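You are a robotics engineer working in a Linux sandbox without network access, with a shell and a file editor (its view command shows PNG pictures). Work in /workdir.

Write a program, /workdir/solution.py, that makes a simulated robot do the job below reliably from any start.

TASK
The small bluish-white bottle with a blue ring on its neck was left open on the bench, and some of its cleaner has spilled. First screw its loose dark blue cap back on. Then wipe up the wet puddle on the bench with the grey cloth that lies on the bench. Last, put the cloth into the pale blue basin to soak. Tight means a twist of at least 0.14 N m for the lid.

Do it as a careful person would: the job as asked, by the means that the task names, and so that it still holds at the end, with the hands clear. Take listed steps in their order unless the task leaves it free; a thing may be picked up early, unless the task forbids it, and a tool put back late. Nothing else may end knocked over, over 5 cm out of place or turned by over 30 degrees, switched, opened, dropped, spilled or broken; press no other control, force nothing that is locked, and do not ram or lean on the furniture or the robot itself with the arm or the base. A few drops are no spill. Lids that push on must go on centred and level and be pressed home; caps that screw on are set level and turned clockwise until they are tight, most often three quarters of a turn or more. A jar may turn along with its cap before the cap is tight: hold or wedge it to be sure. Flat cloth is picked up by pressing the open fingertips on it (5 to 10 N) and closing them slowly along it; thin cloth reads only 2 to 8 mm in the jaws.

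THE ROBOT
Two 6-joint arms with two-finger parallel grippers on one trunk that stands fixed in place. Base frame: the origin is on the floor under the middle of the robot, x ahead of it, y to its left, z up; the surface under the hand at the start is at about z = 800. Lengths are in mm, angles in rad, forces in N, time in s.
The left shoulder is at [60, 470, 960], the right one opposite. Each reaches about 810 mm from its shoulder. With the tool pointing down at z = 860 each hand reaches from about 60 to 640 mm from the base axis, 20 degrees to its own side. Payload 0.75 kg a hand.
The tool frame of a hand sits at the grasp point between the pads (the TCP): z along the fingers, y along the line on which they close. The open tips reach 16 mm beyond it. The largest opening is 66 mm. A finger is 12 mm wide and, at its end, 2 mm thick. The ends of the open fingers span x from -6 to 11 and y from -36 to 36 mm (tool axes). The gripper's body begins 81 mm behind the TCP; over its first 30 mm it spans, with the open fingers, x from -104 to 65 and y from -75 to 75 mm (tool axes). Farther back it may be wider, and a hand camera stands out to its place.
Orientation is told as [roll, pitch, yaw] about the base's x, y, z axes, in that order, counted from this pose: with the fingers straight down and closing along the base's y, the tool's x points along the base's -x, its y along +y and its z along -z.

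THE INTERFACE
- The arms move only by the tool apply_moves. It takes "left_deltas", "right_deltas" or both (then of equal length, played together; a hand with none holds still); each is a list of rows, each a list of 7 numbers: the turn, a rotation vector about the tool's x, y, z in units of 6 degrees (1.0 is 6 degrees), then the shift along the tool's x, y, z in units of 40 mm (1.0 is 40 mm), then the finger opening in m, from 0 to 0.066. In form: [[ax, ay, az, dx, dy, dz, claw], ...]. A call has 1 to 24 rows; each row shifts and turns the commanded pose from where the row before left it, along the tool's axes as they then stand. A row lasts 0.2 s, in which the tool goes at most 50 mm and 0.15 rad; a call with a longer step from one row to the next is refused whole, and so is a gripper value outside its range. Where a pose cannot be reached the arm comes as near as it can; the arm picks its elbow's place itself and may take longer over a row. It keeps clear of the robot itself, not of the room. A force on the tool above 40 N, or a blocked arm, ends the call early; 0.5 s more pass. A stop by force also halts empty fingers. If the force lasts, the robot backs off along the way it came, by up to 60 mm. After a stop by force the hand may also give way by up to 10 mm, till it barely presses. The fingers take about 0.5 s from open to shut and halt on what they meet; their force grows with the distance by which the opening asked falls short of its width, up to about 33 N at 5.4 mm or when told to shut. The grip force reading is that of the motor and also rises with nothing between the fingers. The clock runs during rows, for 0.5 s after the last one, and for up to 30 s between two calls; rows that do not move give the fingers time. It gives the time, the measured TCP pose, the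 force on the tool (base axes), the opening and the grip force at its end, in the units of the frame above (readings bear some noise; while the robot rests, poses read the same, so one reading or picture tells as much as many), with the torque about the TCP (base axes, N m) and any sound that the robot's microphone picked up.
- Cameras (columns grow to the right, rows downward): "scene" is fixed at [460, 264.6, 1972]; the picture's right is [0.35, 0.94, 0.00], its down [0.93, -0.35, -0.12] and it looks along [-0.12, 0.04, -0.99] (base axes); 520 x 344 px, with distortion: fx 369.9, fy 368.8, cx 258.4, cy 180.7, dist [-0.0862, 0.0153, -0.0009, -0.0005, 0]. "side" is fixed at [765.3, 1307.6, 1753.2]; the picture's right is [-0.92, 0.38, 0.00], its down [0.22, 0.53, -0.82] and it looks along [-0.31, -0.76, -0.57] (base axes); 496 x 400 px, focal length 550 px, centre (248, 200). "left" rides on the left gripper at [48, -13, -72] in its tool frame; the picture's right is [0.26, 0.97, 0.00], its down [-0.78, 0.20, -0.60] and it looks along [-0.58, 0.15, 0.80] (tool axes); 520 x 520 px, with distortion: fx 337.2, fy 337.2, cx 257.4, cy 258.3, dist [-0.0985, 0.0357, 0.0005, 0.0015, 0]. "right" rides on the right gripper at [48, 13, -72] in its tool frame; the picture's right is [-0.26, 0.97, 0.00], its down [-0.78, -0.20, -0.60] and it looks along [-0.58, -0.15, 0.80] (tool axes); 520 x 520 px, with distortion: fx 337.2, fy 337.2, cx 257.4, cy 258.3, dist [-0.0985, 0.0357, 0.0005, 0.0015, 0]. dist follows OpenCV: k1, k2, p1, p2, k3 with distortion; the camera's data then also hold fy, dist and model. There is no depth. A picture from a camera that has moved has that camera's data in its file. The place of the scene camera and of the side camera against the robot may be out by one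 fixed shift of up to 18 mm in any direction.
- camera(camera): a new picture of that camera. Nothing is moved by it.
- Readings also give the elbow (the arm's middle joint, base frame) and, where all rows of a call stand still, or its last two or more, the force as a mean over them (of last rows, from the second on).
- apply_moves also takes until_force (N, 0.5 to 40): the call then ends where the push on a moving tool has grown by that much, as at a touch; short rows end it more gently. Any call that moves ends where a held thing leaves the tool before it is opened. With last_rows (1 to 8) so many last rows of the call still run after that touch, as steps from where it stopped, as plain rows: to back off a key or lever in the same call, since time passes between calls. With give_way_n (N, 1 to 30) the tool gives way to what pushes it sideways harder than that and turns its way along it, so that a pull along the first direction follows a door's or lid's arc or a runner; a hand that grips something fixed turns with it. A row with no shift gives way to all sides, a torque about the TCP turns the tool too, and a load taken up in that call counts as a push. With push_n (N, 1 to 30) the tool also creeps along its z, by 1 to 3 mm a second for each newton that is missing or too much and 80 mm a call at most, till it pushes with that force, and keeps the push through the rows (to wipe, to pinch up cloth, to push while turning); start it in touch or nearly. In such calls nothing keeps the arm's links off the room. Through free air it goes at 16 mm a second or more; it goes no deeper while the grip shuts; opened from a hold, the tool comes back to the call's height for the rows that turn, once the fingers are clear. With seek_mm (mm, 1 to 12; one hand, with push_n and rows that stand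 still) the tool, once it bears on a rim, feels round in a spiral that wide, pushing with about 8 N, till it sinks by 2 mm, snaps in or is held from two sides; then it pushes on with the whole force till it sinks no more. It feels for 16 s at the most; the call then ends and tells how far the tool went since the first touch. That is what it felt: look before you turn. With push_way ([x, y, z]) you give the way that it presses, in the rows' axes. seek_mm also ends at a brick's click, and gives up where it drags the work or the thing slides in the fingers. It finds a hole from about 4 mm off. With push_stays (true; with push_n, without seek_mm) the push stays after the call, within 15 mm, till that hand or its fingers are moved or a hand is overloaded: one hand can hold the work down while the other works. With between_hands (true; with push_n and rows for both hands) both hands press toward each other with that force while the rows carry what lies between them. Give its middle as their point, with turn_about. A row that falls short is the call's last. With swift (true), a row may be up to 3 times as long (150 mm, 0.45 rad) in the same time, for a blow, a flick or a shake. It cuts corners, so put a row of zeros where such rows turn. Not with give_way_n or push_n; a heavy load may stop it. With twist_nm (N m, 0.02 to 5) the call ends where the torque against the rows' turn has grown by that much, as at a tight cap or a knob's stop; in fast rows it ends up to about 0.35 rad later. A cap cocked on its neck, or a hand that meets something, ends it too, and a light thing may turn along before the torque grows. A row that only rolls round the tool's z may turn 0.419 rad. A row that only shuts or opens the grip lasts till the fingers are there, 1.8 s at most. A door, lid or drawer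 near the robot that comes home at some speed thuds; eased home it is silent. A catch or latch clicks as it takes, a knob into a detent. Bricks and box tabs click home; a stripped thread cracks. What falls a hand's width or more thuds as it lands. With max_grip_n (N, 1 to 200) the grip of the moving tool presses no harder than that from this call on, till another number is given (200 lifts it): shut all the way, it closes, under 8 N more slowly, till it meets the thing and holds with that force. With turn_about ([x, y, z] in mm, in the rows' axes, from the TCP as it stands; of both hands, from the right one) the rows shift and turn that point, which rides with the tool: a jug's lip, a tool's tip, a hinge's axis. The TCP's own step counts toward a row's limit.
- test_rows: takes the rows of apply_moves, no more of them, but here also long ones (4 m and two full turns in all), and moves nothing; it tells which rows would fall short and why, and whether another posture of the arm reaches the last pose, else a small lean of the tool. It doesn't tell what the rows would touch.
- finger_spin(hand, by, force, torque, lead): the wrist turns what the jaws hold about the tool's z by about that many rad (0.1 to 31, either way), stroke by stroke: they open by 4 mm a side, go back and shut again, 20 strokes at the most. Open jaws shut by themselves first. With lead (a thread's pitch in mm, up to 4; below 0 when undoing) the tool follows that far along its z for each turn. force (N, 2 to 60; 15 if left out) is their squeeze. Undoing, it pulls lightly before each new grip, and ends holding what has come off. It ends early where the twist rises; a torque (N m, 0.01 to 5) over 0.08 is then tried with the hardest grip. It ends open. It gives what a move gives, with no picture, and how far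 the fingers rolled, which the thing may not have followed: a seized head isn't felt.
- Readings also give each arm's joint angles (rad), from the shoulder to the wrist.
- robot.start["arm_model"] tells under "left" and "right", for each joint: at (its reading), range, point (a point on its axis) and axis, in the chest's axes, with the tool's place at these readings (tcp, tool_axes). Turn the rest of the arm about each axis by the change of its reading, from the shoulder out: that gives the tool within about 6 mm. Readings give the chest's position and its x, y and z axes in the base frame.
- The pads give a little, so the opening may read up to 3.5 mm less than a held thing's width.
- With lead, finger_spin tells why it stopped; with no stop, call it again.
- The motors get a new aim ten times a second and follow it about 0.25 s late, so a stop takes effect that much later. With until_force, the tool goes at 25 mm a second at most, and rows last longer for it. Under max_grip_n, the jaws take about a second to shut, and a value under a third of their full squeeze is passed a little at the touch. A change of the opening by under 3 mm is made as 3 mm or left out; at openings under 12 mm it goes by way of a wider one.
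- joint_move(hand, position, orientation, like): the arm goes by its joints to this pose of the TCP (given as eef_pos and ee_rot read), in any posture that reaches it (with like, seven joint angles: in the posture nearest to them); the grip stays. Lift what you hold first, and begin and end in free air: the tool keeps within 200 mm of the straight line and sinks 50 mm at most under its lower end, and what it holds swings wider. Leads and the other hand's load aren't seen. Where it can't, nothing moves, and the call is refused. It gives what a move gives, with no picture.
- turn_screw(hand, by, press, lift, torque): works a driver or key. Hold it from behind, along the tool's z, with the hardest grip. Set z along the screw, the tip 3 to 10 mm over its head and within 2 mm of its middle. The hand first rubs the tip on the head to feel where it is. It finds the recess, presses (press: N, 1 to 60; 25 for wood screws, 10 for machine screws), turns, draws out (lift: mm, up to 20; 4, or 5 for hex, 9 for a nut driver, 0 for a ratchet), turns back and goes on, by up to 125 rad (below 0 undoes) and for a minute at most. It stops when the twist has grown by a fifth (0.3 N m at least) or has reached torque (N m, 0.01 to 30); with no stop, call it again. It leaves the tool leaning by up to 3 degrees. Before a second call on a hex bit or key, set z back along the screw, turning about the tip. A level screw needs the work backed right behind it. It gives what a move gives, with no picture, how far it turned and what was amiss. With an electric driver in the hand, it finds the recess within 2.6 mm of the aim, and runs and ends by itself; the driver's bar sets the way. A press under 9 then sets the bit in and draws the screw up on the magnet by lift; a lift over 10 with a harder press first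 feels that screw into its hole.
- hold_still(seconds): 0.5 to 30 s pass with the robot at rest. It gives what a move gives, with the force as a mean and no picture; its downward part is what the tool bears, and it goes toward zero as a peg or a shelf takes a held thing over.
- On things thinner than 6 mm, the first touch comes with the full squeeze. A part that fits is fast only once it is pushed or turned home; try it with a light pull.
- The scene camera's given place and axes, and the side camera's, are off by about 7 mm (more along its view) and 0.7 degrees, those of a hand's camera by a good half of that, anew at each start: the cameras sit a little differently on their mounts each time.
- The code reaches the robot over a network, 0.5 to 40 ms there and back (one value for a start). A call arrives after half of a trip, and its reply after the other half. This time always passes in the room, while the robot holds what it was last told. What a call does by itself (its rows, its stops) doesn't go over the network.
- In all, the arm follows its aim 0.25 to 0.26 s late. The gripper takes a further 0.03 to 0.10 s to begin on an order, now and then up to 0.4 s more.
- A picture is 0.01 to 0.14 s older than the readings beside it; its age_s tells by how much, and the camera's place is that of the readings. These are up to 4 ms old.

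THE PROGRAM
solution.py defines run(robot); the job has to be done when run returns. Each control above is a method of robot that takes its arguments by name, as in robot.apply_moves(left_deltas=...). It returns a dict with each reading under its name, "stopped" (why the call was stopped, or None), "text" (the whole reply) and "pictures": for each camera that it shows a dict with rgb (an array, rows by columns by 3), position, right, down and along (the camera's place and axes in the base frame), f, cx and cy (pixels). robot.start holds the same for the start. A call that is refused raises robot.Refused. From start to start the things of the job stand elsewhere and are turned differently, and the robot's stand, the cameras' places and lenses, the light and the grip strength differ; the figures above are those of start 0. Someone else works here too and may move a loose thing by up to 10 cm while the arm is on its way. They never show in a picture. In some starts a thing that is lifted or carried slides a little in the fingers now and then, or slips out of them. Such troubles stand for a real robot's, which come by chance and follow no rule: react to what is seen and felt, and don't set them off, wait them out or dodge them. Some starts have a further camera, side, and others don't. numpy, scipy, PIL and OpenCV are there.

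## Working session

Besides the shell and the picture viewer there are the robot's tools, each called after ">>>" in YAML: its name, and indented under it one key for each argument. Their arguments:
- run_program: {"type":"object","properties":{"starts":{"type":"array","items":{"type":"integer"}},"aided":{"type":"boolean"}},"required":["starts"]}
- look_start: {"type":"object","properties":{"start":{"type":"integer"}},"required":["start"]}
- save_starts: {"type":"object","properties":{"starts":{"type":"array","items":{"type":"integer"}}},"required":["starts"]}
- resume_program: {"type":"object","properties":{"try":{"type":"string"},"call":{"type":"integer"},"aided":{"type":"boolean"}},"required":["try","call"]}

Start 0 reads:
t: 0.0
left_eef_pos: [303.8, 287.8, 1146.1]
left_ee_rot: [0.005, 0.007, 0.0]
left_ft_force: [0.4, -0.1, -0.6]
left_ft_torque: [-0.05, -0.02, -0.02]
left_opening: 66.0
left_grasp_force: 0.1
left_joint angles: [0.642, -0.14, 0.0, 1.438, 0.0, 1.852, 0.641]
left_elbow: [74.1, 459.9, 1265.1]
right_eef_pos: [287.7, -40.0, 1115.8]
right_ee_rot: [-0.012, 0.007, 0.002]
right_ft_force: [0.8, 2.3, 2.1]
right_ft_torque: [-0.13, 0.08, -0.01]
right_opening: 66.0
right_grasp_force: 0.1
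right_joint angles: [1.084, 0.693, 0.0, 0.304, 0.002, 2.159, 1.08]
right_elbow: [171.1, -260.0, 1153.0]
chest position: [0.2, 0.1, 960.0]
chest axes: [[1.0, 0.0, 0.0], [0.0, 1.0, 0.0], [0.0, 0.0, 1.0]]
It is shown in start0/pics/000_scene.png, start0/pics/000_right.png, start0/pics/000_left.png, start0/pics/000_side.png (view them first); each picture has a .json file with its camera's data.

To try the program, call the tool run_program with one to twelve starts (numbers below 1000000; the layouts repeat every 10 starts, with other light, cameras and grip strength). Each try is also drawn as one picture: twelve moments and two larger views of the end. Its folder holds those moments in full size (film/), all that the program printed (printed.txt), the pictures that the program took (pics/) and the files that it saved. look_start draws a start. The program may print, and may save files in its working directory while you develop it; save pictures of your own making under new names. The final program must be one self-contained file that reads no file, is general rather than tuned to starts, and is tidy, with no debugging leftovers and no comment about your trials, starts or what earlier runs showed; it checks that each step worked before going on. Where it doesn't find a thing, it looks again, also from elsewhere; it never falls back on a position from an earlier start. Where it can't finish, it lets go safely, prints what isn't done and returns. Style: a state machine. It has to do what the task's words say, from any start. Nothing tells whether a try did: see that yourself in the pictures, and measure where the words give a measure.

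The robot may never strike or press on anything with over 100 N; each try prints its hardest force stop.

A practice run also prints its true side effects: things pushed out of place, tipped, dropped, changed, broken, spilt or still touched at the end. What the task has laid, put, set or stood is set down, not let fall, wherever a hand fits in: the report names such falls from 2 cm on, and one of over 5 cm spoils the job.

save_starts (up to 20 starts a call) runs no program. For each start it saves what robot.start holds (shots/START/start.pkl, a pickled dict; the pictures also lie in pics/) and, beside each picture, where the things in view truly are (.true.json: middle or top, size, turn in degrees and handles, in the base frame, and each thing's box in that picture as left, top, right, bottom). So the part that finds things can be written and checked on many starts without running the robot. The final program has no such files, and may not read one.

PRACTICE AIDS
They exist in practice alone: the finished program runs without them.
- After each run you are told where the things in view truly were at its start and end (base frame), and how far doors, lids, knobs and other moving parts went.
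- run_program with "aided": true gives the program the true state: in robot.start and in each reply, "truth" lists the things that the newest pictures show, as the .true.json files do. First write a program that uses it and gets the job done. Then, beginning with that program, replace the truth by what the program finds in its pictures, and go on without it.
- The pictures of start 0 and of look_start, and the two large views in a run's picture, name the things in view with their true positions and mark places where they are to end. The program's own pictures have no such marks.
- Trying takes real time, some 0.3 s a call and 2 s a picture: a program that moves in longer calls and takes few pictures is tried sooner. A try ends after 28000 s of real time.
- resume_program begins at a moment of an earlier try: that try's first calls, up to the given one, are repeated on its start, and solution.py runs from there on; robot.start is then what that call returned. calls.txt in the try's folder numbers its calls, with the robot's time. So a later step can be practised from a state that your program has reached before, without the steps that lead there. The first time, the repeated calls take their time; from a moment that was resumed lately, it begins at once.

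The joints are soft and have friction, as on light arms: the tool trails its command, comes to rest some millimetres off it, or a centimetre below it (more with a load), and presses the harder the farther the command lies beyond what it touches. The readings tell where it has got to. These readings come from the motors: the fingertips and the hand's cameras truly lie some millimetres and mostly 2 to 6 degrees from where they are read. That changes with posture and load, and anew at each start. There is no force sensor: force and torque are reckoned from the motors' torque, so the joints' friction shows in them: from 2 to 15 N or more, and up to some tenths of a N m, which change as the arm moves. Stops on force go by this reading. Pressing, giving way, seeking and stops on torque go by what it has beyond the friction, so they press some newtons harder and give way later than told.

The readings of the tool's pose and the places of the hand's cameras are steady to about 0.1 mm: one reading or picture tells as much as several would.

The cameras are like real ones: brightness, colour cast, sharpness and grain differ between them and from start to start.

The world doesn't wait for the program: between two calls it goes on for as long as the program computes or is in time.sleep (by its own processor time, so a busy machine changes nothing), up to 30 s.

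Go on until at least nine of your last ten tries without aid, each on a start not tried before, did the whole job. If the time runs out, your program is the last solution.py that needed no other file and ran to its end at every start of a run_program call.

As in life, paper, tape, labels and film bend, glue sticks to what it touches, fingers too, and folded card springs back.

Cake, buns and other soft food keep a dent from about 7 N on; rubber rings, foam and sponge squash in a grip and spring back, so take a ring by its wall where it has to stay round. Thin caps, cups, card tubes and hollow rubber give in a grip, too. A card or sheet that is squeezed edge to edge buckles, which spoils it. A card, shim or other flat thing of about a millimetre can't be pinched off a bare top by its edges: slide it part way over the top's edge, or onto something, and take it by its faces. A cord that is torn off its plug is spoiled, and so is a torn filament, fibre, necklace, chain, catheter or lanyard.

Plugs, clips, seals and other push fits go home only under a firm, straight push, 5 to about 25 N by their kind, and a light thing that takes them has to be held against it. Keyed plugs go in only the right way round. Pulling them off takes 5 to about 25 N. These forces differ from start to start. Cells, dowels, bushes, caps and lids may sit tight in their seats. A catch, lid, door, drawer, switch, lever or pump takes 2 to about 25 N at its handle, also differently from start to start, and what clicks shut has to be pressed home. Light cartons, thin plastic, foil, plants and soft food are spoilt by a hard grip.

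```bash
cd /workdir; ls -laR . | head -50; cat start0/pics/*.json; nproc; python3 -V
```

```text
.:
total 16
drwxr-xr-x  4 agent agent 4096 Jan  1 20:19 .
drwxr-xr-x 22 root  root  4096 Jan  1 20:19 ..
drwxr-xr-x  2 agent agent 4096 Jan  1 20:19 pics
drwxr-xr-x  3 agent agent 4096 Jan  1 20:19 start0

./pics:
total 8
drwxr-xr-x 2 agent agent 4096 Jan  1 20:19 .
drwxr-xr-x 4 agent agent 4096 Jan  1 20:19 ..

./start0:
total 12
drwxr-xr-x 3 agent agent 4096 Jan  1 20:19 .
drwxr-xr-x 4 agent agent 4096 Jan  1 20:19 ..
drwxr-xr-x 2 agent agent 4096 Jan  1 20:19 pics

./start0/pics:
total 1128
drwxr-xr-x 2 agent agent   4096 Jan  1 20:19 .
drwxr-xr-x 3 agent agent   4096 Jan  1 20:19 ..
-rw-r--r-- 1 agent agent    272 Jan  1  1970 000_left.json
-rw-r--r-- 1 agent agent 273004 Jan  1  1970 000_left.png
-rw-r--r-- 1 agent agent    275 Jan  1  1970 000_right.json
-rw-r--r-- 1 agent agent 287927 Jan  1  1970 000_right.png
-rw-r--r-- 1 agent agent    275 Jan  1  1970 000_scene.json
-rw-r--r-- 1 agent agent 238409 Jan  1  1970 000_scene.png
-rw-r--r-- 1 agent agent    196 Jan  1  1970 000_side.json
-rw-r--r-- 1 agent agent 319903 Jan  1  1970 000_side.png
{"position": [256.2, 274.9, 1218.2], "right": [-0.2552, 0.9668, 0.0067], "down": [0.78, 0.2018, 0.5924], "along": [0.5714, 0.1564, -0.8056], "f": 337.2, "cx": 257.4, "cy": 258.3, "fy": 337.2, "dist": [-0.0985, 0.0357, 0.0005, 0.0015, 0], "model": "radial", "age_s": 0.024}{"position": [240.4, -25.8, 1188.9], "right": [0.2546, 0.9669, -0.0142], "down": [0.7805, -0.1967, 0.5935], "along": [0.571, -0.1621, -0.8048], "f": 337.2, "cx": 257.4, "cy": 258.3, "fy": 337.2, "dist": [-0.0985, 0.0357, 0.0005, 0.0015, 0], "model": "radial", "age_s": 0.042}{"position": [460.0, 264.6, 1972.0], "right": [0.3539, 0.9353, 0.0], "down": [0.9282, -0.3512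, -0.1232], "along": [-0.1152, 0.0436, -0.9924], "f": 369.9, "cx": 258.4, "cy": 180.7, "fy": 368.8, "dist": [-0.0862, 0.0153, -0.0009, -0.0005, 0], "model": "radial", "age_s": 0.069}{"position": [765.3, 1307.6, 1753.2], "right": [-0.9247, 0.3807, 0.0], "down": [0.2175, 0.5283, -0.8208], "along": [-0.3125, -0.759, -0.5713], "f": 549.5, "cx": 248.0, "cy": 200.0, "age_s": 0.036}2
Python 3.13.15
```

View /workdir/start0/pics/000_scene.png

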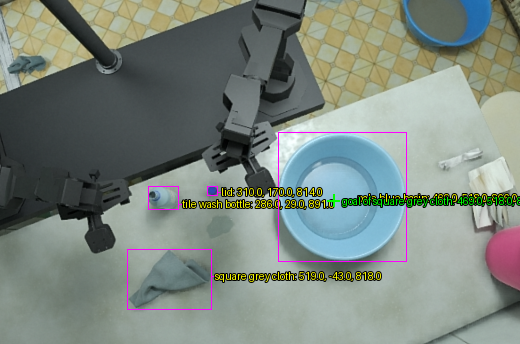

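View /workdir/start0/pics/000_right.png

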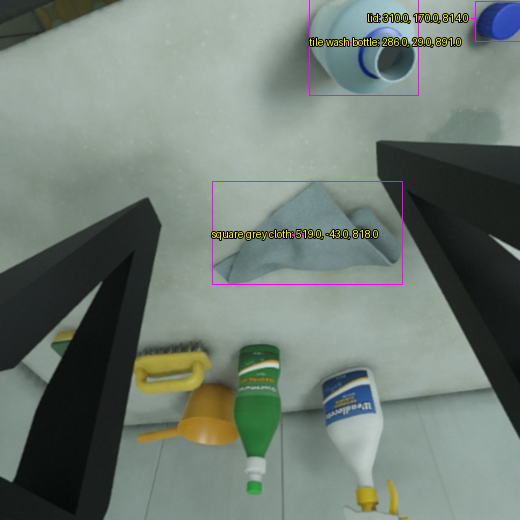

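View /workdir/start0/pics/000_left.png

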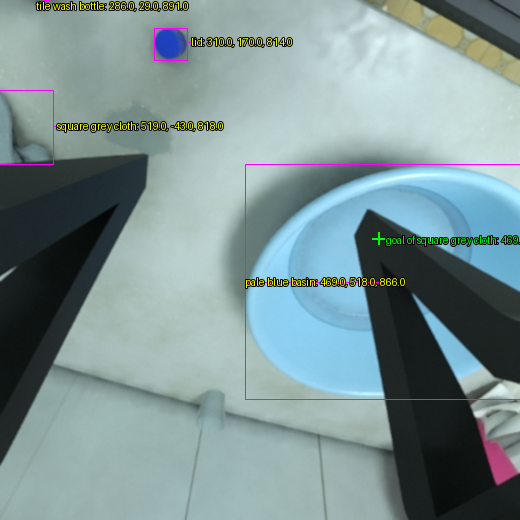

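View /workdir/start0/pics/000_side.png

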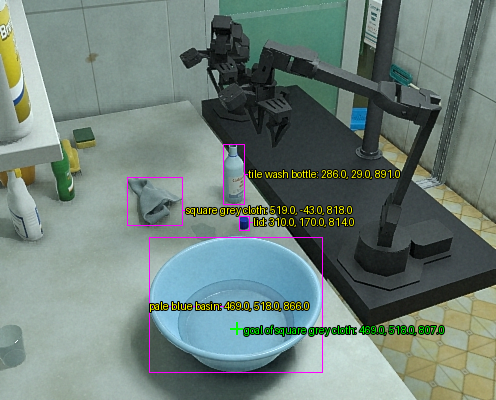

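>>> save_starts:
  starts: [0,1,2,3,4,5,6,7,8,9,10,11,12,13,14,15,16,17,18,19]

```text
shots/0: start.pkl, pics/000_scene.true.json, pics/000_right.true.json, pics/000_left.true.json, pics/000_side.true.json
shots/1: start.pkl, pics/000_scene.true.json, pics/000_right.true.json, pics/000_left.true.json, pics/000_side.true.json
shots/2: start.pkl, pics/000_scene.true.json, pics/000_right.true.json, pics/000_left.true.json, pics/000_side.true.json
start 3: the simulator could not run this start; take another
shots/4: start.pkl, pics/000_scene.true.json, pics/000_right.true.json, pics/000_left.true.json, pics/000_side.true.json
shots/5: start.pkl, pics/000_scene.true.json, pics/000_right.true.json, pics/000_left.true.json, pics/000_side.true.json
shots/6: start.pkl, pics/000_scene.true.json, pics/000_right.true.json, pics/000_left.true.json, pics/000_side.true.json
shots/7: start.pkl, pics/000_scene.true.json, pics/000_right.true.json, pics/000_left.true.json, pics/000_side.true.json
shots/8: start.pkl, pics/000_scene.true.json, pics/000_right.true.json, pics/000_left.true.json, pics/000_side.true.json
shots/9: start.pkl, pics/000_scene.true.json, pics/000_right.true.json, pics/000_left.true.json, pics/000_side.true.json
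shots/10: start.pkl, pics/000_scene.true.json, pics/000_right.true.json, pics/000_left.true.json, pics/000_side.true.json
shots/11: start.pkl, pics/000_scene.true.json, pics/000_right.true.json, pics/000_left.true.json, pics/000_side.true.json
shots/12: start.pkl, pics/000_scene.true.json, pics/000_right.true.json, pics/000_left.true.json, pics/000_side.true.json
start 13: the simulator could not run this start; take another
shots/14: start.pkl, pics/000_scene.true.json, pics/000_right.true.json, pics/000_left.true.json, pics/000_side.true.json
shots/15: start.pkl, pics/000_scene.true.json, pics/000_right.true.json, pics/000_left.true.json, pics/000_side.true.json
shots/16: start.pkl, pics/000_scene.true.json, pics/000_right.true.json, pics/000_left.true.json, pics/000_side.true.json
shots/17: start.pkl, pics/000_scene.true.json, pics/000_right.true.json, pics/000_left.true.json, pics/000_side.true.json
shots/18: start.pkl, pics/000_scene.true.json, pics/000_right.true.json, pics/000_left.true.json, pics/000_side.true.json
shots/19: start.pkl, pics/000_scene.true.json, pics/000_right.true.json, pics/000_left.true.json, pics/000_side.true.json
```

```bash
cd /workdir; ls shots/0 shots/0/pics; cat shots/0/pics/000_scene.true.json; python3 -c "
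import pickle
d=pickle.load(open('shots/0/start.pkl','rb'))
for k,v in d.items():
    if k=='pictures':
        for c,p in v.items(): print(c,{a:(b.shape if hasattr(b,'shape') else b) for a,b in p.items()})
    else: print(k,repr(v))
"
```

```text
shots/0:
pics
start.pkl

shots/0/pics:
000_left.json
000_left.png
000_left.true.json
000_right.json
000_right.png
000_right.true.json
000_scene.json
000_scene.png
000_scene.true.json
000_side.json
000_side.png
000_side.true.json
{"time_s": 0.0, "things": [{"name": "tile wash bottle", "centre": [286.0, 29.0, 891.0], "size": [60.0, 60.0, 183.0], "yaw": -147.0, "tilt": 0, "foot_top_z": [800.0, 983.0], "box": [148, 186, 178, 209]}, {"name": "square grey cloth", "centre": [519.0, -43.0, 818.0], "corners": [[565.0, -179.0, 806.0], [561.0, 70.0, 822.0], [488.0, 36.0, 806.0], [532.0, -192.0, 803.0]], "top_z": 846.0, "own_corners": [[547.0, 30.0, 803.0], [478.0, -51.0, 803.0], [532.0, -192.0, 803.0], [433.0, -22.0, 804.0]], "lies_open": 0.33, "box": [127, 249, 211, 309]}, {"name": "pale blue basin", "centre": [469.0, 518.0, 866.0], "size": [371.0, 371.0, 131.0], "yaw": -17.0, "tilt": 0, "foot_top_z": [800.0, 931.0], "box": [278, 132, 406, 261]}, {"name": "lid", "centre": [310.0, 170.0, 814.0], "size": [28.0, 28.0, 28.0], "yaw": -90.0, "tilt": 0, "foot_top_z": [800.0, 828.0], "box": [207, 186, 217, 195]}]}stopped None
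text 't: 0.0\nleft_eef_pos: [303.8, 287.8, 1146.1]\nleft_ee_rot: [0.005, 0.007, 0.0]\nleft_ft_force: [0.4, -0.1, -0.6]\nleft_ft_torque: [-0.05, -0.02, -0.02]\nleft_opening: 66.0\nleft_grasp_force: 0.1\nleft_joint angles: [0.642, -0.14, 0.0, 1.438, 0.0, 1.852, 0.641]\nleft_elbow: [74.1, 459.9, 1265.1]\nright_eef_pos: [287.7, -40.0, 1115.8]\nright_ee_rot: [-0.012, 0.007, 0.002]\nright_ft_force: [0.8, 2.3, 2.1]\nright_ft_torque: [-0.13, 0.08, -0.01]\nright_opening: 66.0\nright_grasp_force: 0.1\nright_joint angles: [1.084, 0.693, 0.0, 0.304, 0.002, 2.159, 1.08]\nright_elbow: [171.1, -260.0, 1153.0]\nchest position: [0.2, 0.1, 960.0]\nchest axes: [[1.0, 0.0, 0.0], [0.0, 1.0, 0.0], [0.0, 0.0, 1.0]]'
t 0.0
left_eef_pos [303.8, 287.8, 1146.1]
left_ee_rot [0.005, 0.007, 0.0]
left_ft_force [0.4, -0.1, -0.6]
left_ft_torque [-0.05, -0.02, -0.02]
left_opening 66.0
left_grasp_force 0.1
left_joint angles [0.642, -0.14, 0.0, 1.438, 0.0, 1.852, 0.641]
left_elbow [74.1, 459.9, 1265.1]
right_eef_pos [287.7, -40.0, 1115.8]
right_ee_rot [-0.012, 0.007, 0.002]
right_ft_force [0.8, 2.3, 2.1]
right_ft_torque [-0.13, 0.08, -0.01]
right_opening 66.0
right_grasp_force 0.1
right_joint angles [1.084, 0.693, 0.0, 0.304, 0.002, 2.159, 1.08]
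right_elbow [171.1, -260.0, 1153.0]
chest position [0.2, 0.1, 960.0]
chest axes [[1.0, 0.0, 0.0], [0.0, 1.0, 0.0], [0.0, 0.0, 1.0]]
scene {'position': (3,), 'right': (3,), 'down': (3,), 'along': (3,), 'f': 369.9, 'cx': 258.4, 'cy': 180.7, 'fy': 368.8, 'dist': (5,), 'model': 'radial', 'age_s': 0.069, 'rgb': (344, 520, 3)}
right {'position': (3,), 'right': (3,), 'down': (3,), 'along': (3,), 'f': 337.2, 'cx': 257.4, 'cy': 258.3, 'fy': 337.2, 'dist': (5,), 'model': 'radial', 'age_s': 0.042, 'rgb': (520, 520, 3)}
left {'position': (3,), 'right': (3,), 'down': (3,), 'along': (3,), 'f': 337.2, 'cx': 257.4, 'cy': 258.3, 'fy': 337.2, 'dist': (5,), 'model': 'radial', 'age_s': 0.024, 'rgb': (520, 520, 3)}
side {'position': (3,), 'right': (3,), 'down': (3,), 'along': (3,), 'f': 549.5, 'cx': 248.0, 'cy': 200.0, 'age_s': 0.036, 'rgb': (400, 496, 3)}
arm_model {'left': {'at': [0.64141, -0.13963, 0.0, 1.4385, 0.0, 1.85179, 0.64001], 'range': [[-3.05433, 3.05433], [-1.81514, 1.22173], [0.0, 0.0], [0.03491, 3.10669], [-3.05433, 3.05433], [-1.8326, 2.19911], [-3.05433, 3.05433]], 'point': [[60.0, 470.0, -48.0], [60.0, 470.0, 0.0], [60.0, 470.0, 0.0], [73.8, 459.7, 305.4], [228.2, 344.4, 359.1], [305.4, 286.8, 385.9], [304.6, 287.3, 281.2]], 'axis': [[0.0, 0.0, -1.0], [0.5983, 0.8012, 0.0], [0.0, 0.0, 0.0], [0.5983, 0.8012, 0.0], [-0.7718, 0.5764, -0.2685], [0.5983, 0.8012, 0.0], [0.0073, -0.0055, 1.0]], 'slides': [False, False, False, False, False, False, False], 'tcp': [304.0, 287.9, 186.2], 'tool_axes': [[-1.0, 0.0005, 0.0065], [0.0006, 1.0, 0.0055], [-0.0065, 0.0055, -1.0]]}, 'right': {'at': [1.08333, 0.6929, 0.0, 0.30456, 0.00122, 2.15897, 1.08106], 'range': [[-3.05433, 3.05433], [-1.81514, 1.22173], [0.0, 0.0], [0.03491, 3.10669], [-3.05433, 3.05433], [-1.8326, 2.19911], [-3.05433, 3.05433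]], 'point': [[60.0, -470.0, -48.1], [60.0, -470.0, 0.0], [60.0, -470.0, 0.0], [171.2, -260.2, 192.8], [249.9, -111.8, 301.3], [289.3, -37.6, 355.5], [288.5, -38.9, 250.8]], 'axis': [[0.0, 0.0, 1.0], [-0.8835, 0.4685, 0.0], [0.0, 0.0, 0.0], [-0.8835, 0.4685, 0.0], [0.3935, 0.7422, 0.5425], [-0.8838, 0.4679, 0.0011], [-0.0079, -0.0126, -0.9999]], 'slides': [False, False, False, False, False, False, False], 'tcp': [287.8, -40.1, 155.8], 'tool_axes': [[-1.0, -0.0021, 0.0071], [-0.0022, 0.9999, -0.0126], [-0.0071, -0.0126, -0.9999]]}}
```

```bash
cd /workdir; mkdir -p my; cat > my/sheet.py <<'E'
import pickle,json,sys,numpy as np,cv2
from PIL import Image
S=[0,1,2,4,5,6,7,8,9]
for cam in ['scene']:
  for off in (0,10):
    ims=[]
    for s in S:
        d=pickle.load(open(f'shots/{s+off}/start.pkl','rb'))
        im=d['pictures'][cam]['rgb'].copy()
        c=np.zeros((420,640,3),np.uint8); c[:min(420,im.shape[0]),:min(640,im.shape[1])]=im[:420,:640]
        cv2.putText(c,str(s+off)+str(im.shape),(5,20),0,0.7,(255,0,0),2)
        ims.append(c)
    Image.fromarray(np.vstack([np.hstack(ims[i:i+3]) for i in (0,3,6)])).save(f'my/sheet_{cam}_{off}.png')
for s in S+[x+10 for x in S]:
    d=pickle.load(open(f'shots/{s}/start.pkl','rb'))
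    print(s,d['left_eef_pos'],d['right_eef_pos'],d['chest position'],list(d['pictures']),d['pictures']['scene']['position'],d['pictures']['scene']['f'])
    T={}
    for c in d['pictures']:
        for t in json.load(open(f'shots/{s}/pics/000_{c}.true.json'))['things']: T[t['name']]=t
    for n,t in T.items(): print('   ',n,t['centre'],t.get('size'),t.get('foot_top_z'),t.get('top_z'),t.get('lies_open'),t.get('tilt'))
E
python3 my/sheet.py
```

```text
0 [303.8, 287.8, 1146.1] [287.7, -40.0, 1115.8] [0.2, 0.1, 960.0] ['scene', 'right', 'left', 'side'] [ 460.   264.6 1972. ] 369.9
    tile wash bottle [286.0, 29.0, 891.0] [60.0, 60.0, 183.0] [800.0, 983.0] None None 0
    square grey cloth [519.0, -43.0, 818.0] None None 846.0 0.33 None
    pale blue basin [469.0, 518.0, 866.0] [371.0, 371.0, 131.0] [800.0, 931.0] None None 0
    lid [310.0, 170.0, 814.0] [28.0, 28.0, 28.0] [800.0, 828.0] None None 0
1 [370.4, 318.0, 1117.8] [300.7, -470.0, 1158.3] [-0.0, 0.0, 960.2] ['scene', 'right', 'left', 'side'] [ 313.1   56.5 2059.2] 365.2
    tile wash bottle [297.0, 35.0, 891.0] [60.0, 60.0, 183.0] [800.0, 983.0] None None 0
    square grey cloth [519.0, -93.0, 818.0] None None 846.0 0.33 None
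    pale blue basin [479.0, 462.0, 866.0] [371.0, 371.0, 131.0] [800.0, 931.0] None None 0
    lid [310.0, 120.0, 814.0] [28.0, 28.0, 28.0] [800.0, 828.0] None None 0
2 [282.9, 213.5, 1118.1] [286.6, -45.7, 1115.7] [-0.2, 0.1, 960.2] ['scene', 'right', 'left', 'side'] [ 593.8  268.1 1922.4] 359.0
    tile wash bottle [300.0, 9.0, 891.0] [60.0, 60.0, 183.0] [800.0, 983.0] None None 0
    square grey cloth [519.0, -93.0, 818.0] None None 846.0 0.33 None
    pale blue basin [441.0, 473.0, 866.0] [371.0, 371.0, 131.0] [800.0, 931.0] None None 0
    lid [310.0, 120.0, 814.0] [28.0, 28.0, 28.0] [800.0, 828.0] None None 0
4 [273.7, 224.4, 1165.4] [300.5, -470.3, 1158.3] [0.1, -0.1, 959.9] ['scene', 'right', 'left', 'side'] [ 225.2  -40.4 2042.2] 357.1
    tile wash bottle [289.0, 17.0, 891.0] [60.0, 60.0, 183.0] [800.0, 983.0] None None 0
    square grey cloth [569.0, -93.0, 818.0] None None 846.0 0.33 None
    pale blue basin [424.0, 459.0, 866.0] [371.0, 371.0, 131.0] [800.0, 931.0] None None 0
    lid [360.0, 120.0, 814.0] [28.0, 28.0, 28.0] [800.0, 828.0] None None 0
5 [330.0, 258.2, 1118.1] [300.6, -469.7, 1158.7] [0.1, 0.0, 959.9] ['scene', 'right', 'left', 'side'] [ 338.6  146.6 2010.4] 383.2
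    tile wash bottle [314.0, 76.0, 891.0] [60.0, 60.0, 183.0] [800.0, 983.0] None None 0
    square grey cloth [519.0, -43.0, 818.0] None None 846.0 0.33 None
    pale blue basin [511.0, 402.0, 866.0] [371.0, 371.0, 131.0] [800.0, 931.0] None None 0
    lid [310.0, 170.0, 814.0] [28.0, 28.0, 28.0] [800.0, 828.0] None None 0
6 [325.0, 323.4, 1119.2] [300.8, -470.3, 1158.2] [-0.1, -0.0, 959.9] ['scene', 'right', 'left', 'side'] [ 235.5   45.4 2039.5] 312.5
    tile wash bottle [266.0, 71.0, 891.0] [60.0, 60.0, 183.0] [800.0, 983.0] None None 0
    square grey cloth [519.0, -43.0, 818.0] None None 846.0 0.33 None
    pale blue basin [575.0, 470.0, 866.0] [371.0, 371.0, 131.0] [800.0, 931.0] None None 0
    lid [310.0, 170.0, 814.0] [28.0, 28.0, 28.0] [800.0, 828.0] None None 0
7 [304.4, 181.4, 1144.0] [287.4, -38.7, 1116.1] [-0.1, 0.1, 959.9] ['scene', 'right', 'left', 'side'] [ 635.4  198.4 1854.8] 414.2
    tile wash bottle [381.0, -53.0, 891.0] [60.0, 60.0, 183.0] [800.0, 983.0] None None 0
    square grey cloth [519.0, -93.0, 818.0] None None 846.0 0.33 None
    pale blue basin [426.0, 436.0, 866.0] [371.0, 371.0, 131.0] [800.0, 931.0] None None 0
    lid [310.0, 120.0, 814.0] [28.0, 28.0, 28.0] [800.0, 828.0] None None 0
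8 [290.6, 203.7, 1156.5] [300.5, -469.7, 1158.7] [-0.0, -0.0, 960.0] ['scene', 'right', 'left', 'side'] [ 258.6   10.3 2065.9] 360.4
    tile wash bottle [322.0, -5.0, 891.0] [60.0, 60.0, 183.0] [800.0, 983.0] None None 0
    square grey cloth [519.0, -93.0, 818.0] None None 846.0 0.33 None
    pale blue basin [406.0, 482.0, 866.0] [371.0, 371.0, 131.0] [800.0, 931.0] None None 0
    lid [310.0, 120.0, 814.0] [28.0, 28.0, 28.0] [800.0, 828.0] None None 0
9 [317.4, 273.5, 1118.3] [300.3, -470.2, 1158.7] [-0.1, -0.0, 960.0] ['scene', 'right', 'left', 'side'] [ 245.3   -9.  2029.8] 340.2
    tile wash bottle [328.0, 17.0, 891.0] [60.0, 60.0, 183.0] [800.0, 983.0] None None 0
    square grey cloth [569.0, -43.0, 818.0] None None 846.0 0.33 None
    pale blue basin [464.0, 461.0, 866.0] [371.0, 371.0, 131.0] [800.0, 931.0] None None 0
    lid [360.0, 170.0, 814.0] [28.0, 28.0, 28.0] [800.0, 828.0] None None 0
10 [300.3, 291.5, 1156.8] [288.1, -37.6, 1116.0] [-0.1, -0.0, 959.9] ['scene', 'right', 'left', 'side'] [ 698.2  481.1 1903.2] 338.3
    tile wash bottle [286.0, 29.0, 891.0] [60.0, 60.0, 183.0] [800.0, 983.0] None None 0
    square grey cloth [519.0, -43.0, 818.0] None None 846.0 0.33 None
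    pale blue basin [469.0, 518.0, 866.0] [371.0, 371.0, 131.0] [800.0, 931.0] None None 0
    lid [310.0, 170.0, 814.0] [28.0, 28.0, 28.0] [800.0, 828.0] None None 0
11 [309.0, 281.9, 1118.2] [284.8, -56.7, 1116.9] [0.0, 0.0, 959.9] ['scene', 'right', 'left', 'side'] [ 602.3  438.8 1873.2] 337.6
    tile wash bottle [297.0, 35.0, 891.0] [60.0, 60.0, 183.0] [800.0, 983.0] None None 0
    square grey cloth [519.0, -93.0, 818.0] None None 846.0 0.33 None
    pale blue basin [479.0, 462.0, 866.0] [371.0, 371.0, 131.0] [800.0, 931.0] None None 0
    lid [310.0, 120.0, 814.0] [28.0, 28.0, 28.0] [800.0, 828.0] None None 0
12 [294.9, 196.3, 1156.6] [300.5, -470.1, 1157.8] [-0.0, 0.1, 960.0] ['scene', 'right', 'left', 'side'] [ 289.5   62.1 2088.2] 353.2
    tile wash bottle [300.0, 9.0, 891.0] [60.0, 60.0, 183.0] [800.0, 983.0] None None 0
    square grey cloth [519.0, -93.0, 818.0] None None 846.0 0.33 None
    pale blue basin [441.0, 473.0, 866.0] [371.0, 371.0, 131.0] [800.0, 931.0] None None 0
    lid [310.0, 120.0, 814.0] [28.0, 28.0, 28.0] [800.0, 828.0] None None 0
14 [271.5, 227.3, 1164.4] [300.3, -470.1, 1158.2] [0.0, -0.0, 960.0] ['scene', 'right', 'left', 'side'] [ 416.6  287.6 2039.2] 365.4
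    tile wash bottle [289.0, 17.0, 891.0] [60.0, 60.0, 183.0] [800.0, 983.0] None None 0
    square grey cloth [569.0, -93.0, 818.0] None None 846.0 0.33 None
    pale blue basin [424.0, 459.0, 866.0] [371.0, 371.0, 131.0] [800.0, 931.0] None None 0
    lid [360.0, 120.0, 814.0] [28.0, 28.0, 28.0] [800.0, 828.0] None None 0
15 [329.9, 258.5, 1118.2] [300.6, -469.4, 1158.8] [-0.0, 0.1, 960.0] ['scene', 'right', 'left', 'side'] [  42.5   19.1 1951.3] 359.1
    tile wash bottle [314.0, 76.0, 891.0] [60.0, 60.0, 183.0] [800.0, 983.0] None None 0
    square grey cloth [519.0, -43.0, 818.0] None None 846.0 0.33 None
    pale blue basin [511.0, 402.0, 866.0] [371.0, 371.0, 131.0] [800.0, 931.0] None None 0
    lid [310.0, 170.0, 814.0] [28.0, 28.0, 28.0] [800.0, 828.0] None None 0
16 [310.7, 280.4, 1118.9] [300.6, -470.3, 1158.0] [-0.0, 0.0, 960.0] ['scene', 'right', 'left', 'side'] [ 614.6 -193.4 1988.1] 381.6
    tile wash bottle [266.0, 71.0, 891.0] [60.0, 60.0, 183.0] [800.0, 983.0] None None 0
    square grey cloth [519.0, -43.0, 818.0] None None 846.0 0.33 None
    pale blue basin [575.0, 470.0, 866.0] [371.0, 371.0, 131.0] [800.0, 931.0] None None 0
    lid [310.0, 170.0, 814.0] [28.0, 28.0, 28.0] [800.0, 828.0] None None 0
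17 [300.4, 188.1, 1118.1] [280.5, -74.2, 1116.8] [-0.0, -0.1, 960.1] ['scene', 'right', 'left', 'side'] [ 434.9  -71.7 1840.2] 334.5
    tile wash bottle [381.0, -53.0, 891.0] [60.0, 60.0, 183.0] [800.0, 983.0] None None 0
    square grey cloth [519.0, -93.0, 818.0] None None 846.0 0.33 None
    pale blue basin [426.0, 436.0, 866.0] [371.0, 371.0, 131.0] [800.0, 931.0] None None 0
    lid [310.0, 120.0, 814.0] [28.0, 28.0, 28.0] [800.0, 828.0] None None 0
18 [290.3, 204.2, 1118.2] [284.1, -59.6, 1116.7] [-0.0, 0.1, 960.0] ['scene', 'right', 'left', 'side'] [ 327.4  -37.4 1873.6] 327.9
    tile wash bottle [322.0, -5.0, 891.0] [60.0, 60.0, 183.0] [800.0, 983.0] None None 0
    square grey cloth [519.0, -93.0, 818.0] None None 846.0 0.33 None
    pale blue basin [406.0, 482.0, 866.0] [371.0, 371.0, 131.0] [800.0, 931.0] None None 0
    lid [310.0, 120.0, 814.0] [28.0, 28.0, 28.0] [800.0, 828.0] None None 0
19 [294.4, 298.4, 1151.2] [300.3, -470.1, 1158.9] [-0.1, 0.2, 959.9] ['scene', 'right', 'left', 'side'] [ 286.5  -15.8 2033.5] 348.6
    tile wash bottle [328.0, 17.0, 891.0] [60.0, 60.0, 183.0] [800.0, 983.0] None None 0
    square grey cloth [569.0, -43.0, 818.0] None None 846.0 0.33 None
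    pale blue basin [464.0, 461.0, 866.0] [371.0, 371.0, 131.0] [800.0, 931.0] None None 0
    lid [360.0, 170.0, 814.0] [28.0, 28.0, 28.0] [800.0, 828.0] None None 0
```

View /workdir/my/sheet_scene_0.png

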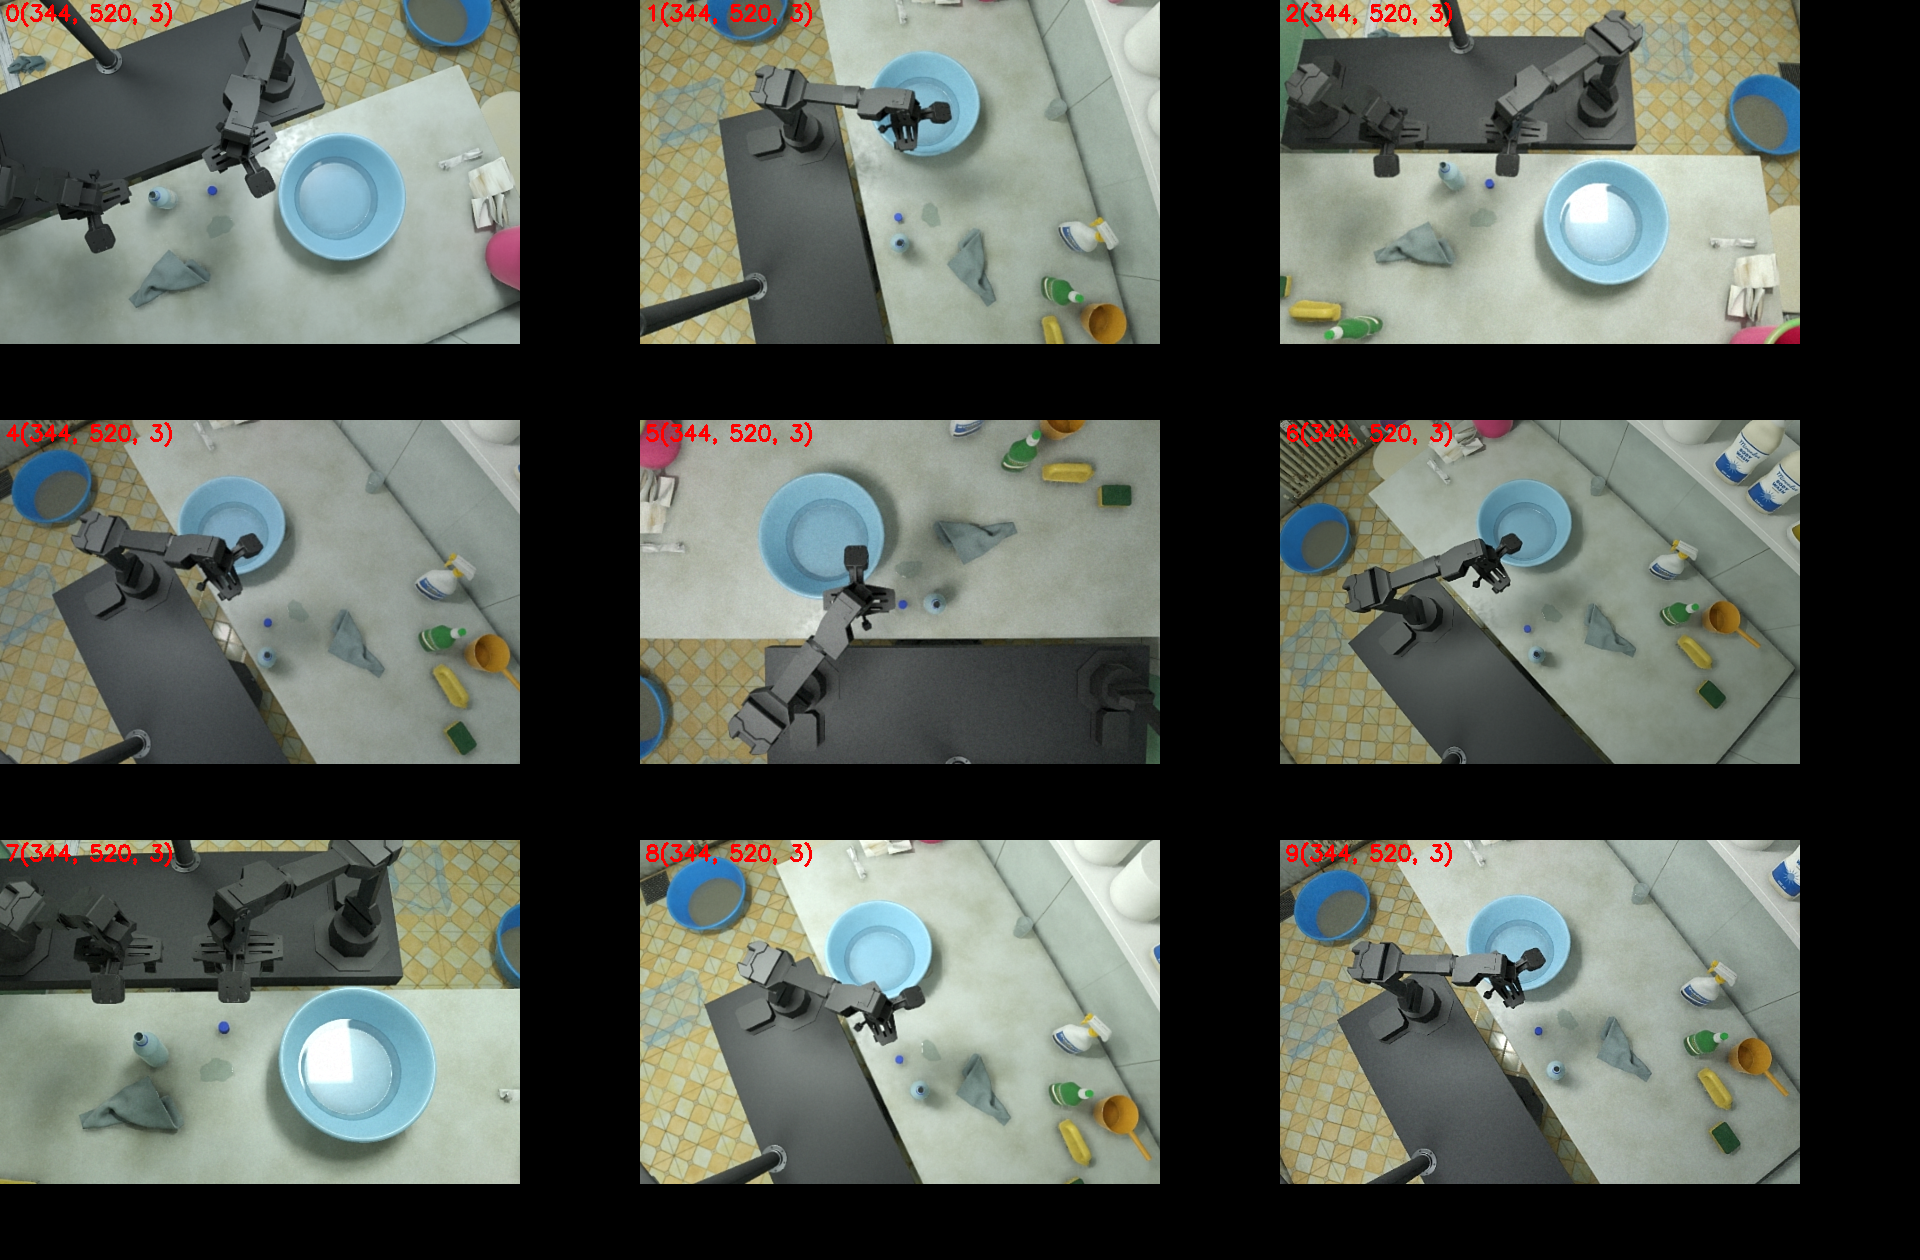

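View /workdir/my/sheet_scene_10.png

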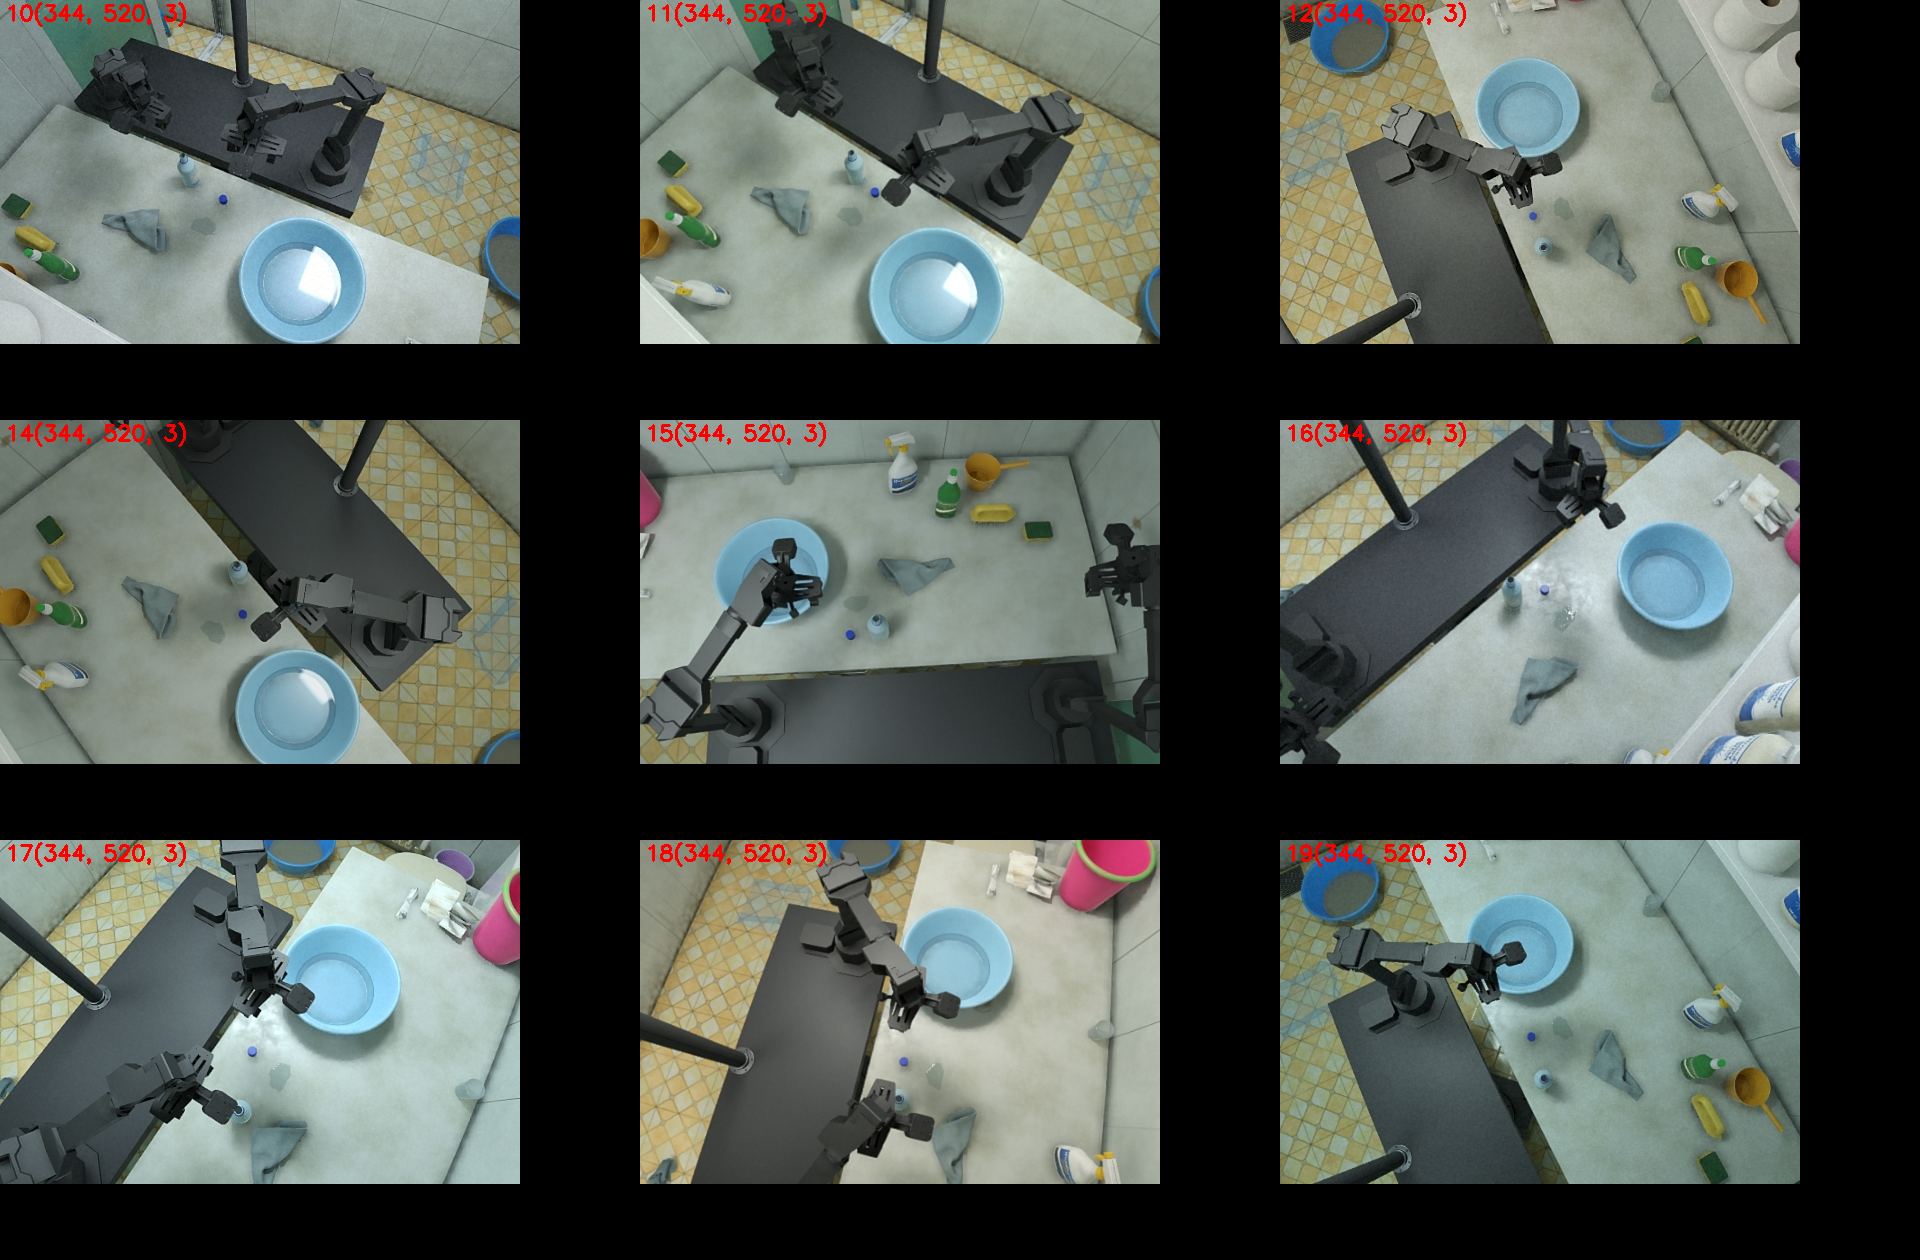

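```bash
cd /workdir; cat > my/lib0.py <<'E'
import pickle, time
import numpy as np, cv2
from scipy.spatial.transform import Rotation as Rot
np.set_printoptions(precision=2, suppress=True, linewidth=160)
R0=np.diag([-1.,1,-1])
def rot_of(rpy): return Rot.from_euler('xyz',rpy).as_matrix()@R0
def rpy_of(R): return Rot.from_matrix(R@R0).as_euler('xyz')
def rv(R): return Rot.from_matrix(R).as_rotvec()
def rm(v): return Rot.from_rotvec(v).as_matrix()
LOG=[]
class Bot:
    def __init__(s,robot):
        s.r=robot; s.last=robot.start; LOG.append(('start',robot.start))
        s.cmd={h:s.pose(h) for h in('left','right')}; s.claw={h:robot.start[h+'_opening']/1000 for h in('left','right')}
        for h in s.claw: s.claw[h]=min(s.claw[h],0.066)
    def pose(s,h): return np.array(s.last[h+'_eef_pos'],float),rot_of(s.last[h+'_ee_rot'])
    def rows(s,h,p,R,step=40,ang=0.14,claw=None):
        p0,Ra=s.cmd[h]; w=rv(Ra.T@R); n=max(1,int(np.ceil(max(np.linalg.norm(p-p0)/step,np.linalg.norm(w)/ang))))
        if claw is not None: s.claw[h]=claw
        out=[]
        for i in range(n):
            Ri=Ra@rm(w*i/n)
            out.append(list(w/n/np.radians(6))+list(Ri.T@(p-p0)/n/40)+[s.claw[h]])
        return [[float(x) for x in r] for r in out]
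    def go(s,h,p,R,step=40,ang=0.14,claw=None,**kw):
        p=np.array(p,float); rows=s.rows(h,p,R,step,ang,claw)
        for i in range(0,len(rows),24):
            s.last=s.r.apply_moves(**{h+'_deltas':rows[i:i+24]},**kw)
        s.cmd[h]=(p,R); q,Q=s.pose(h)
        print(h,'t',s.last['t'],'cmd',p,'err',q-p,np.degrees(rv(Q@R.T)),'F',s.last[h+'_ft_force'],s.last['stopped'],list(s.last.get('pictures',{})))
        return s.last
    def pic(s,c,tag=''):
        r=s.r.camera(camera=c); LOG.append((tag or c,dict(s.last,**r))); return r['pictures'][c]
def dump():
    pickle.dump(LOG,open('log.pkl','wb'))
def down(yaw=0,pitch=0,roll=0): return rot_of(np.radians([roll,pitch,yaw]))
E
cat > my/e1.py <<'E'
def run(robot):
    b=Bot(robot)
    print(robot.start.get('truth'))
    t=time.time()
    r=b.go('right',[300,-300,1100],down())
    print(r['text']); print(list(r), time.time()-t)
    for k in range(3):
        r=b.go('right',[300,-300,1100],down())
    b.go('left',[310,170,1050],down()); p=b.pic('left'); print(LOG[-1][1]['text'])
    b.go('left',[310,170,950],down()); b.pic('left')
    b.go('left',[310,170,880],down()); b.pic('left'); b.pic('scene'); b.pic('side')
    b.go('left',[310,170,950],down()); b.pic('left')
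    b.go('left',[310,170,1050],down()); b.pic('left')
    b.go('left',[286,29,1050],down()); b.pic('left')
    b.go('left',[286,29,1050],down(-60)); b.pic('left')
    b.go('left',[286,29,1050],down(-120)); b.pic('left')
    b.go('left',[286,29,1050],down(-180)); b.pic('left')
    b.go('left',[286,29,1050],down(-90))
    b.go('left',[300,300,1050],down())
    d=np.array([286-60,29+470,0.]); d/=np.linalg.norm(d)
    x=np.array([0,0,-1.]); R=np.stack([x,np.cross(d,x),d],1)
    print(robot.test_rows(right_deltas=b.rows('right',np.array([286,29,920])-d*150,R,1000,10))['text'])
    b.go('right',np.array([286,29,1000])-d*150,R); b.pic('right'); print(b.last['text'])
    b.go('right',np.array([286,29,920])-d*120,R); b.pic('right');b.pic('side'); b.pic('scene'); print(b.last['text'])
    dump()
E
cat my/lib0.py my/e1.py > solution.py
```

```text
(no output)
```

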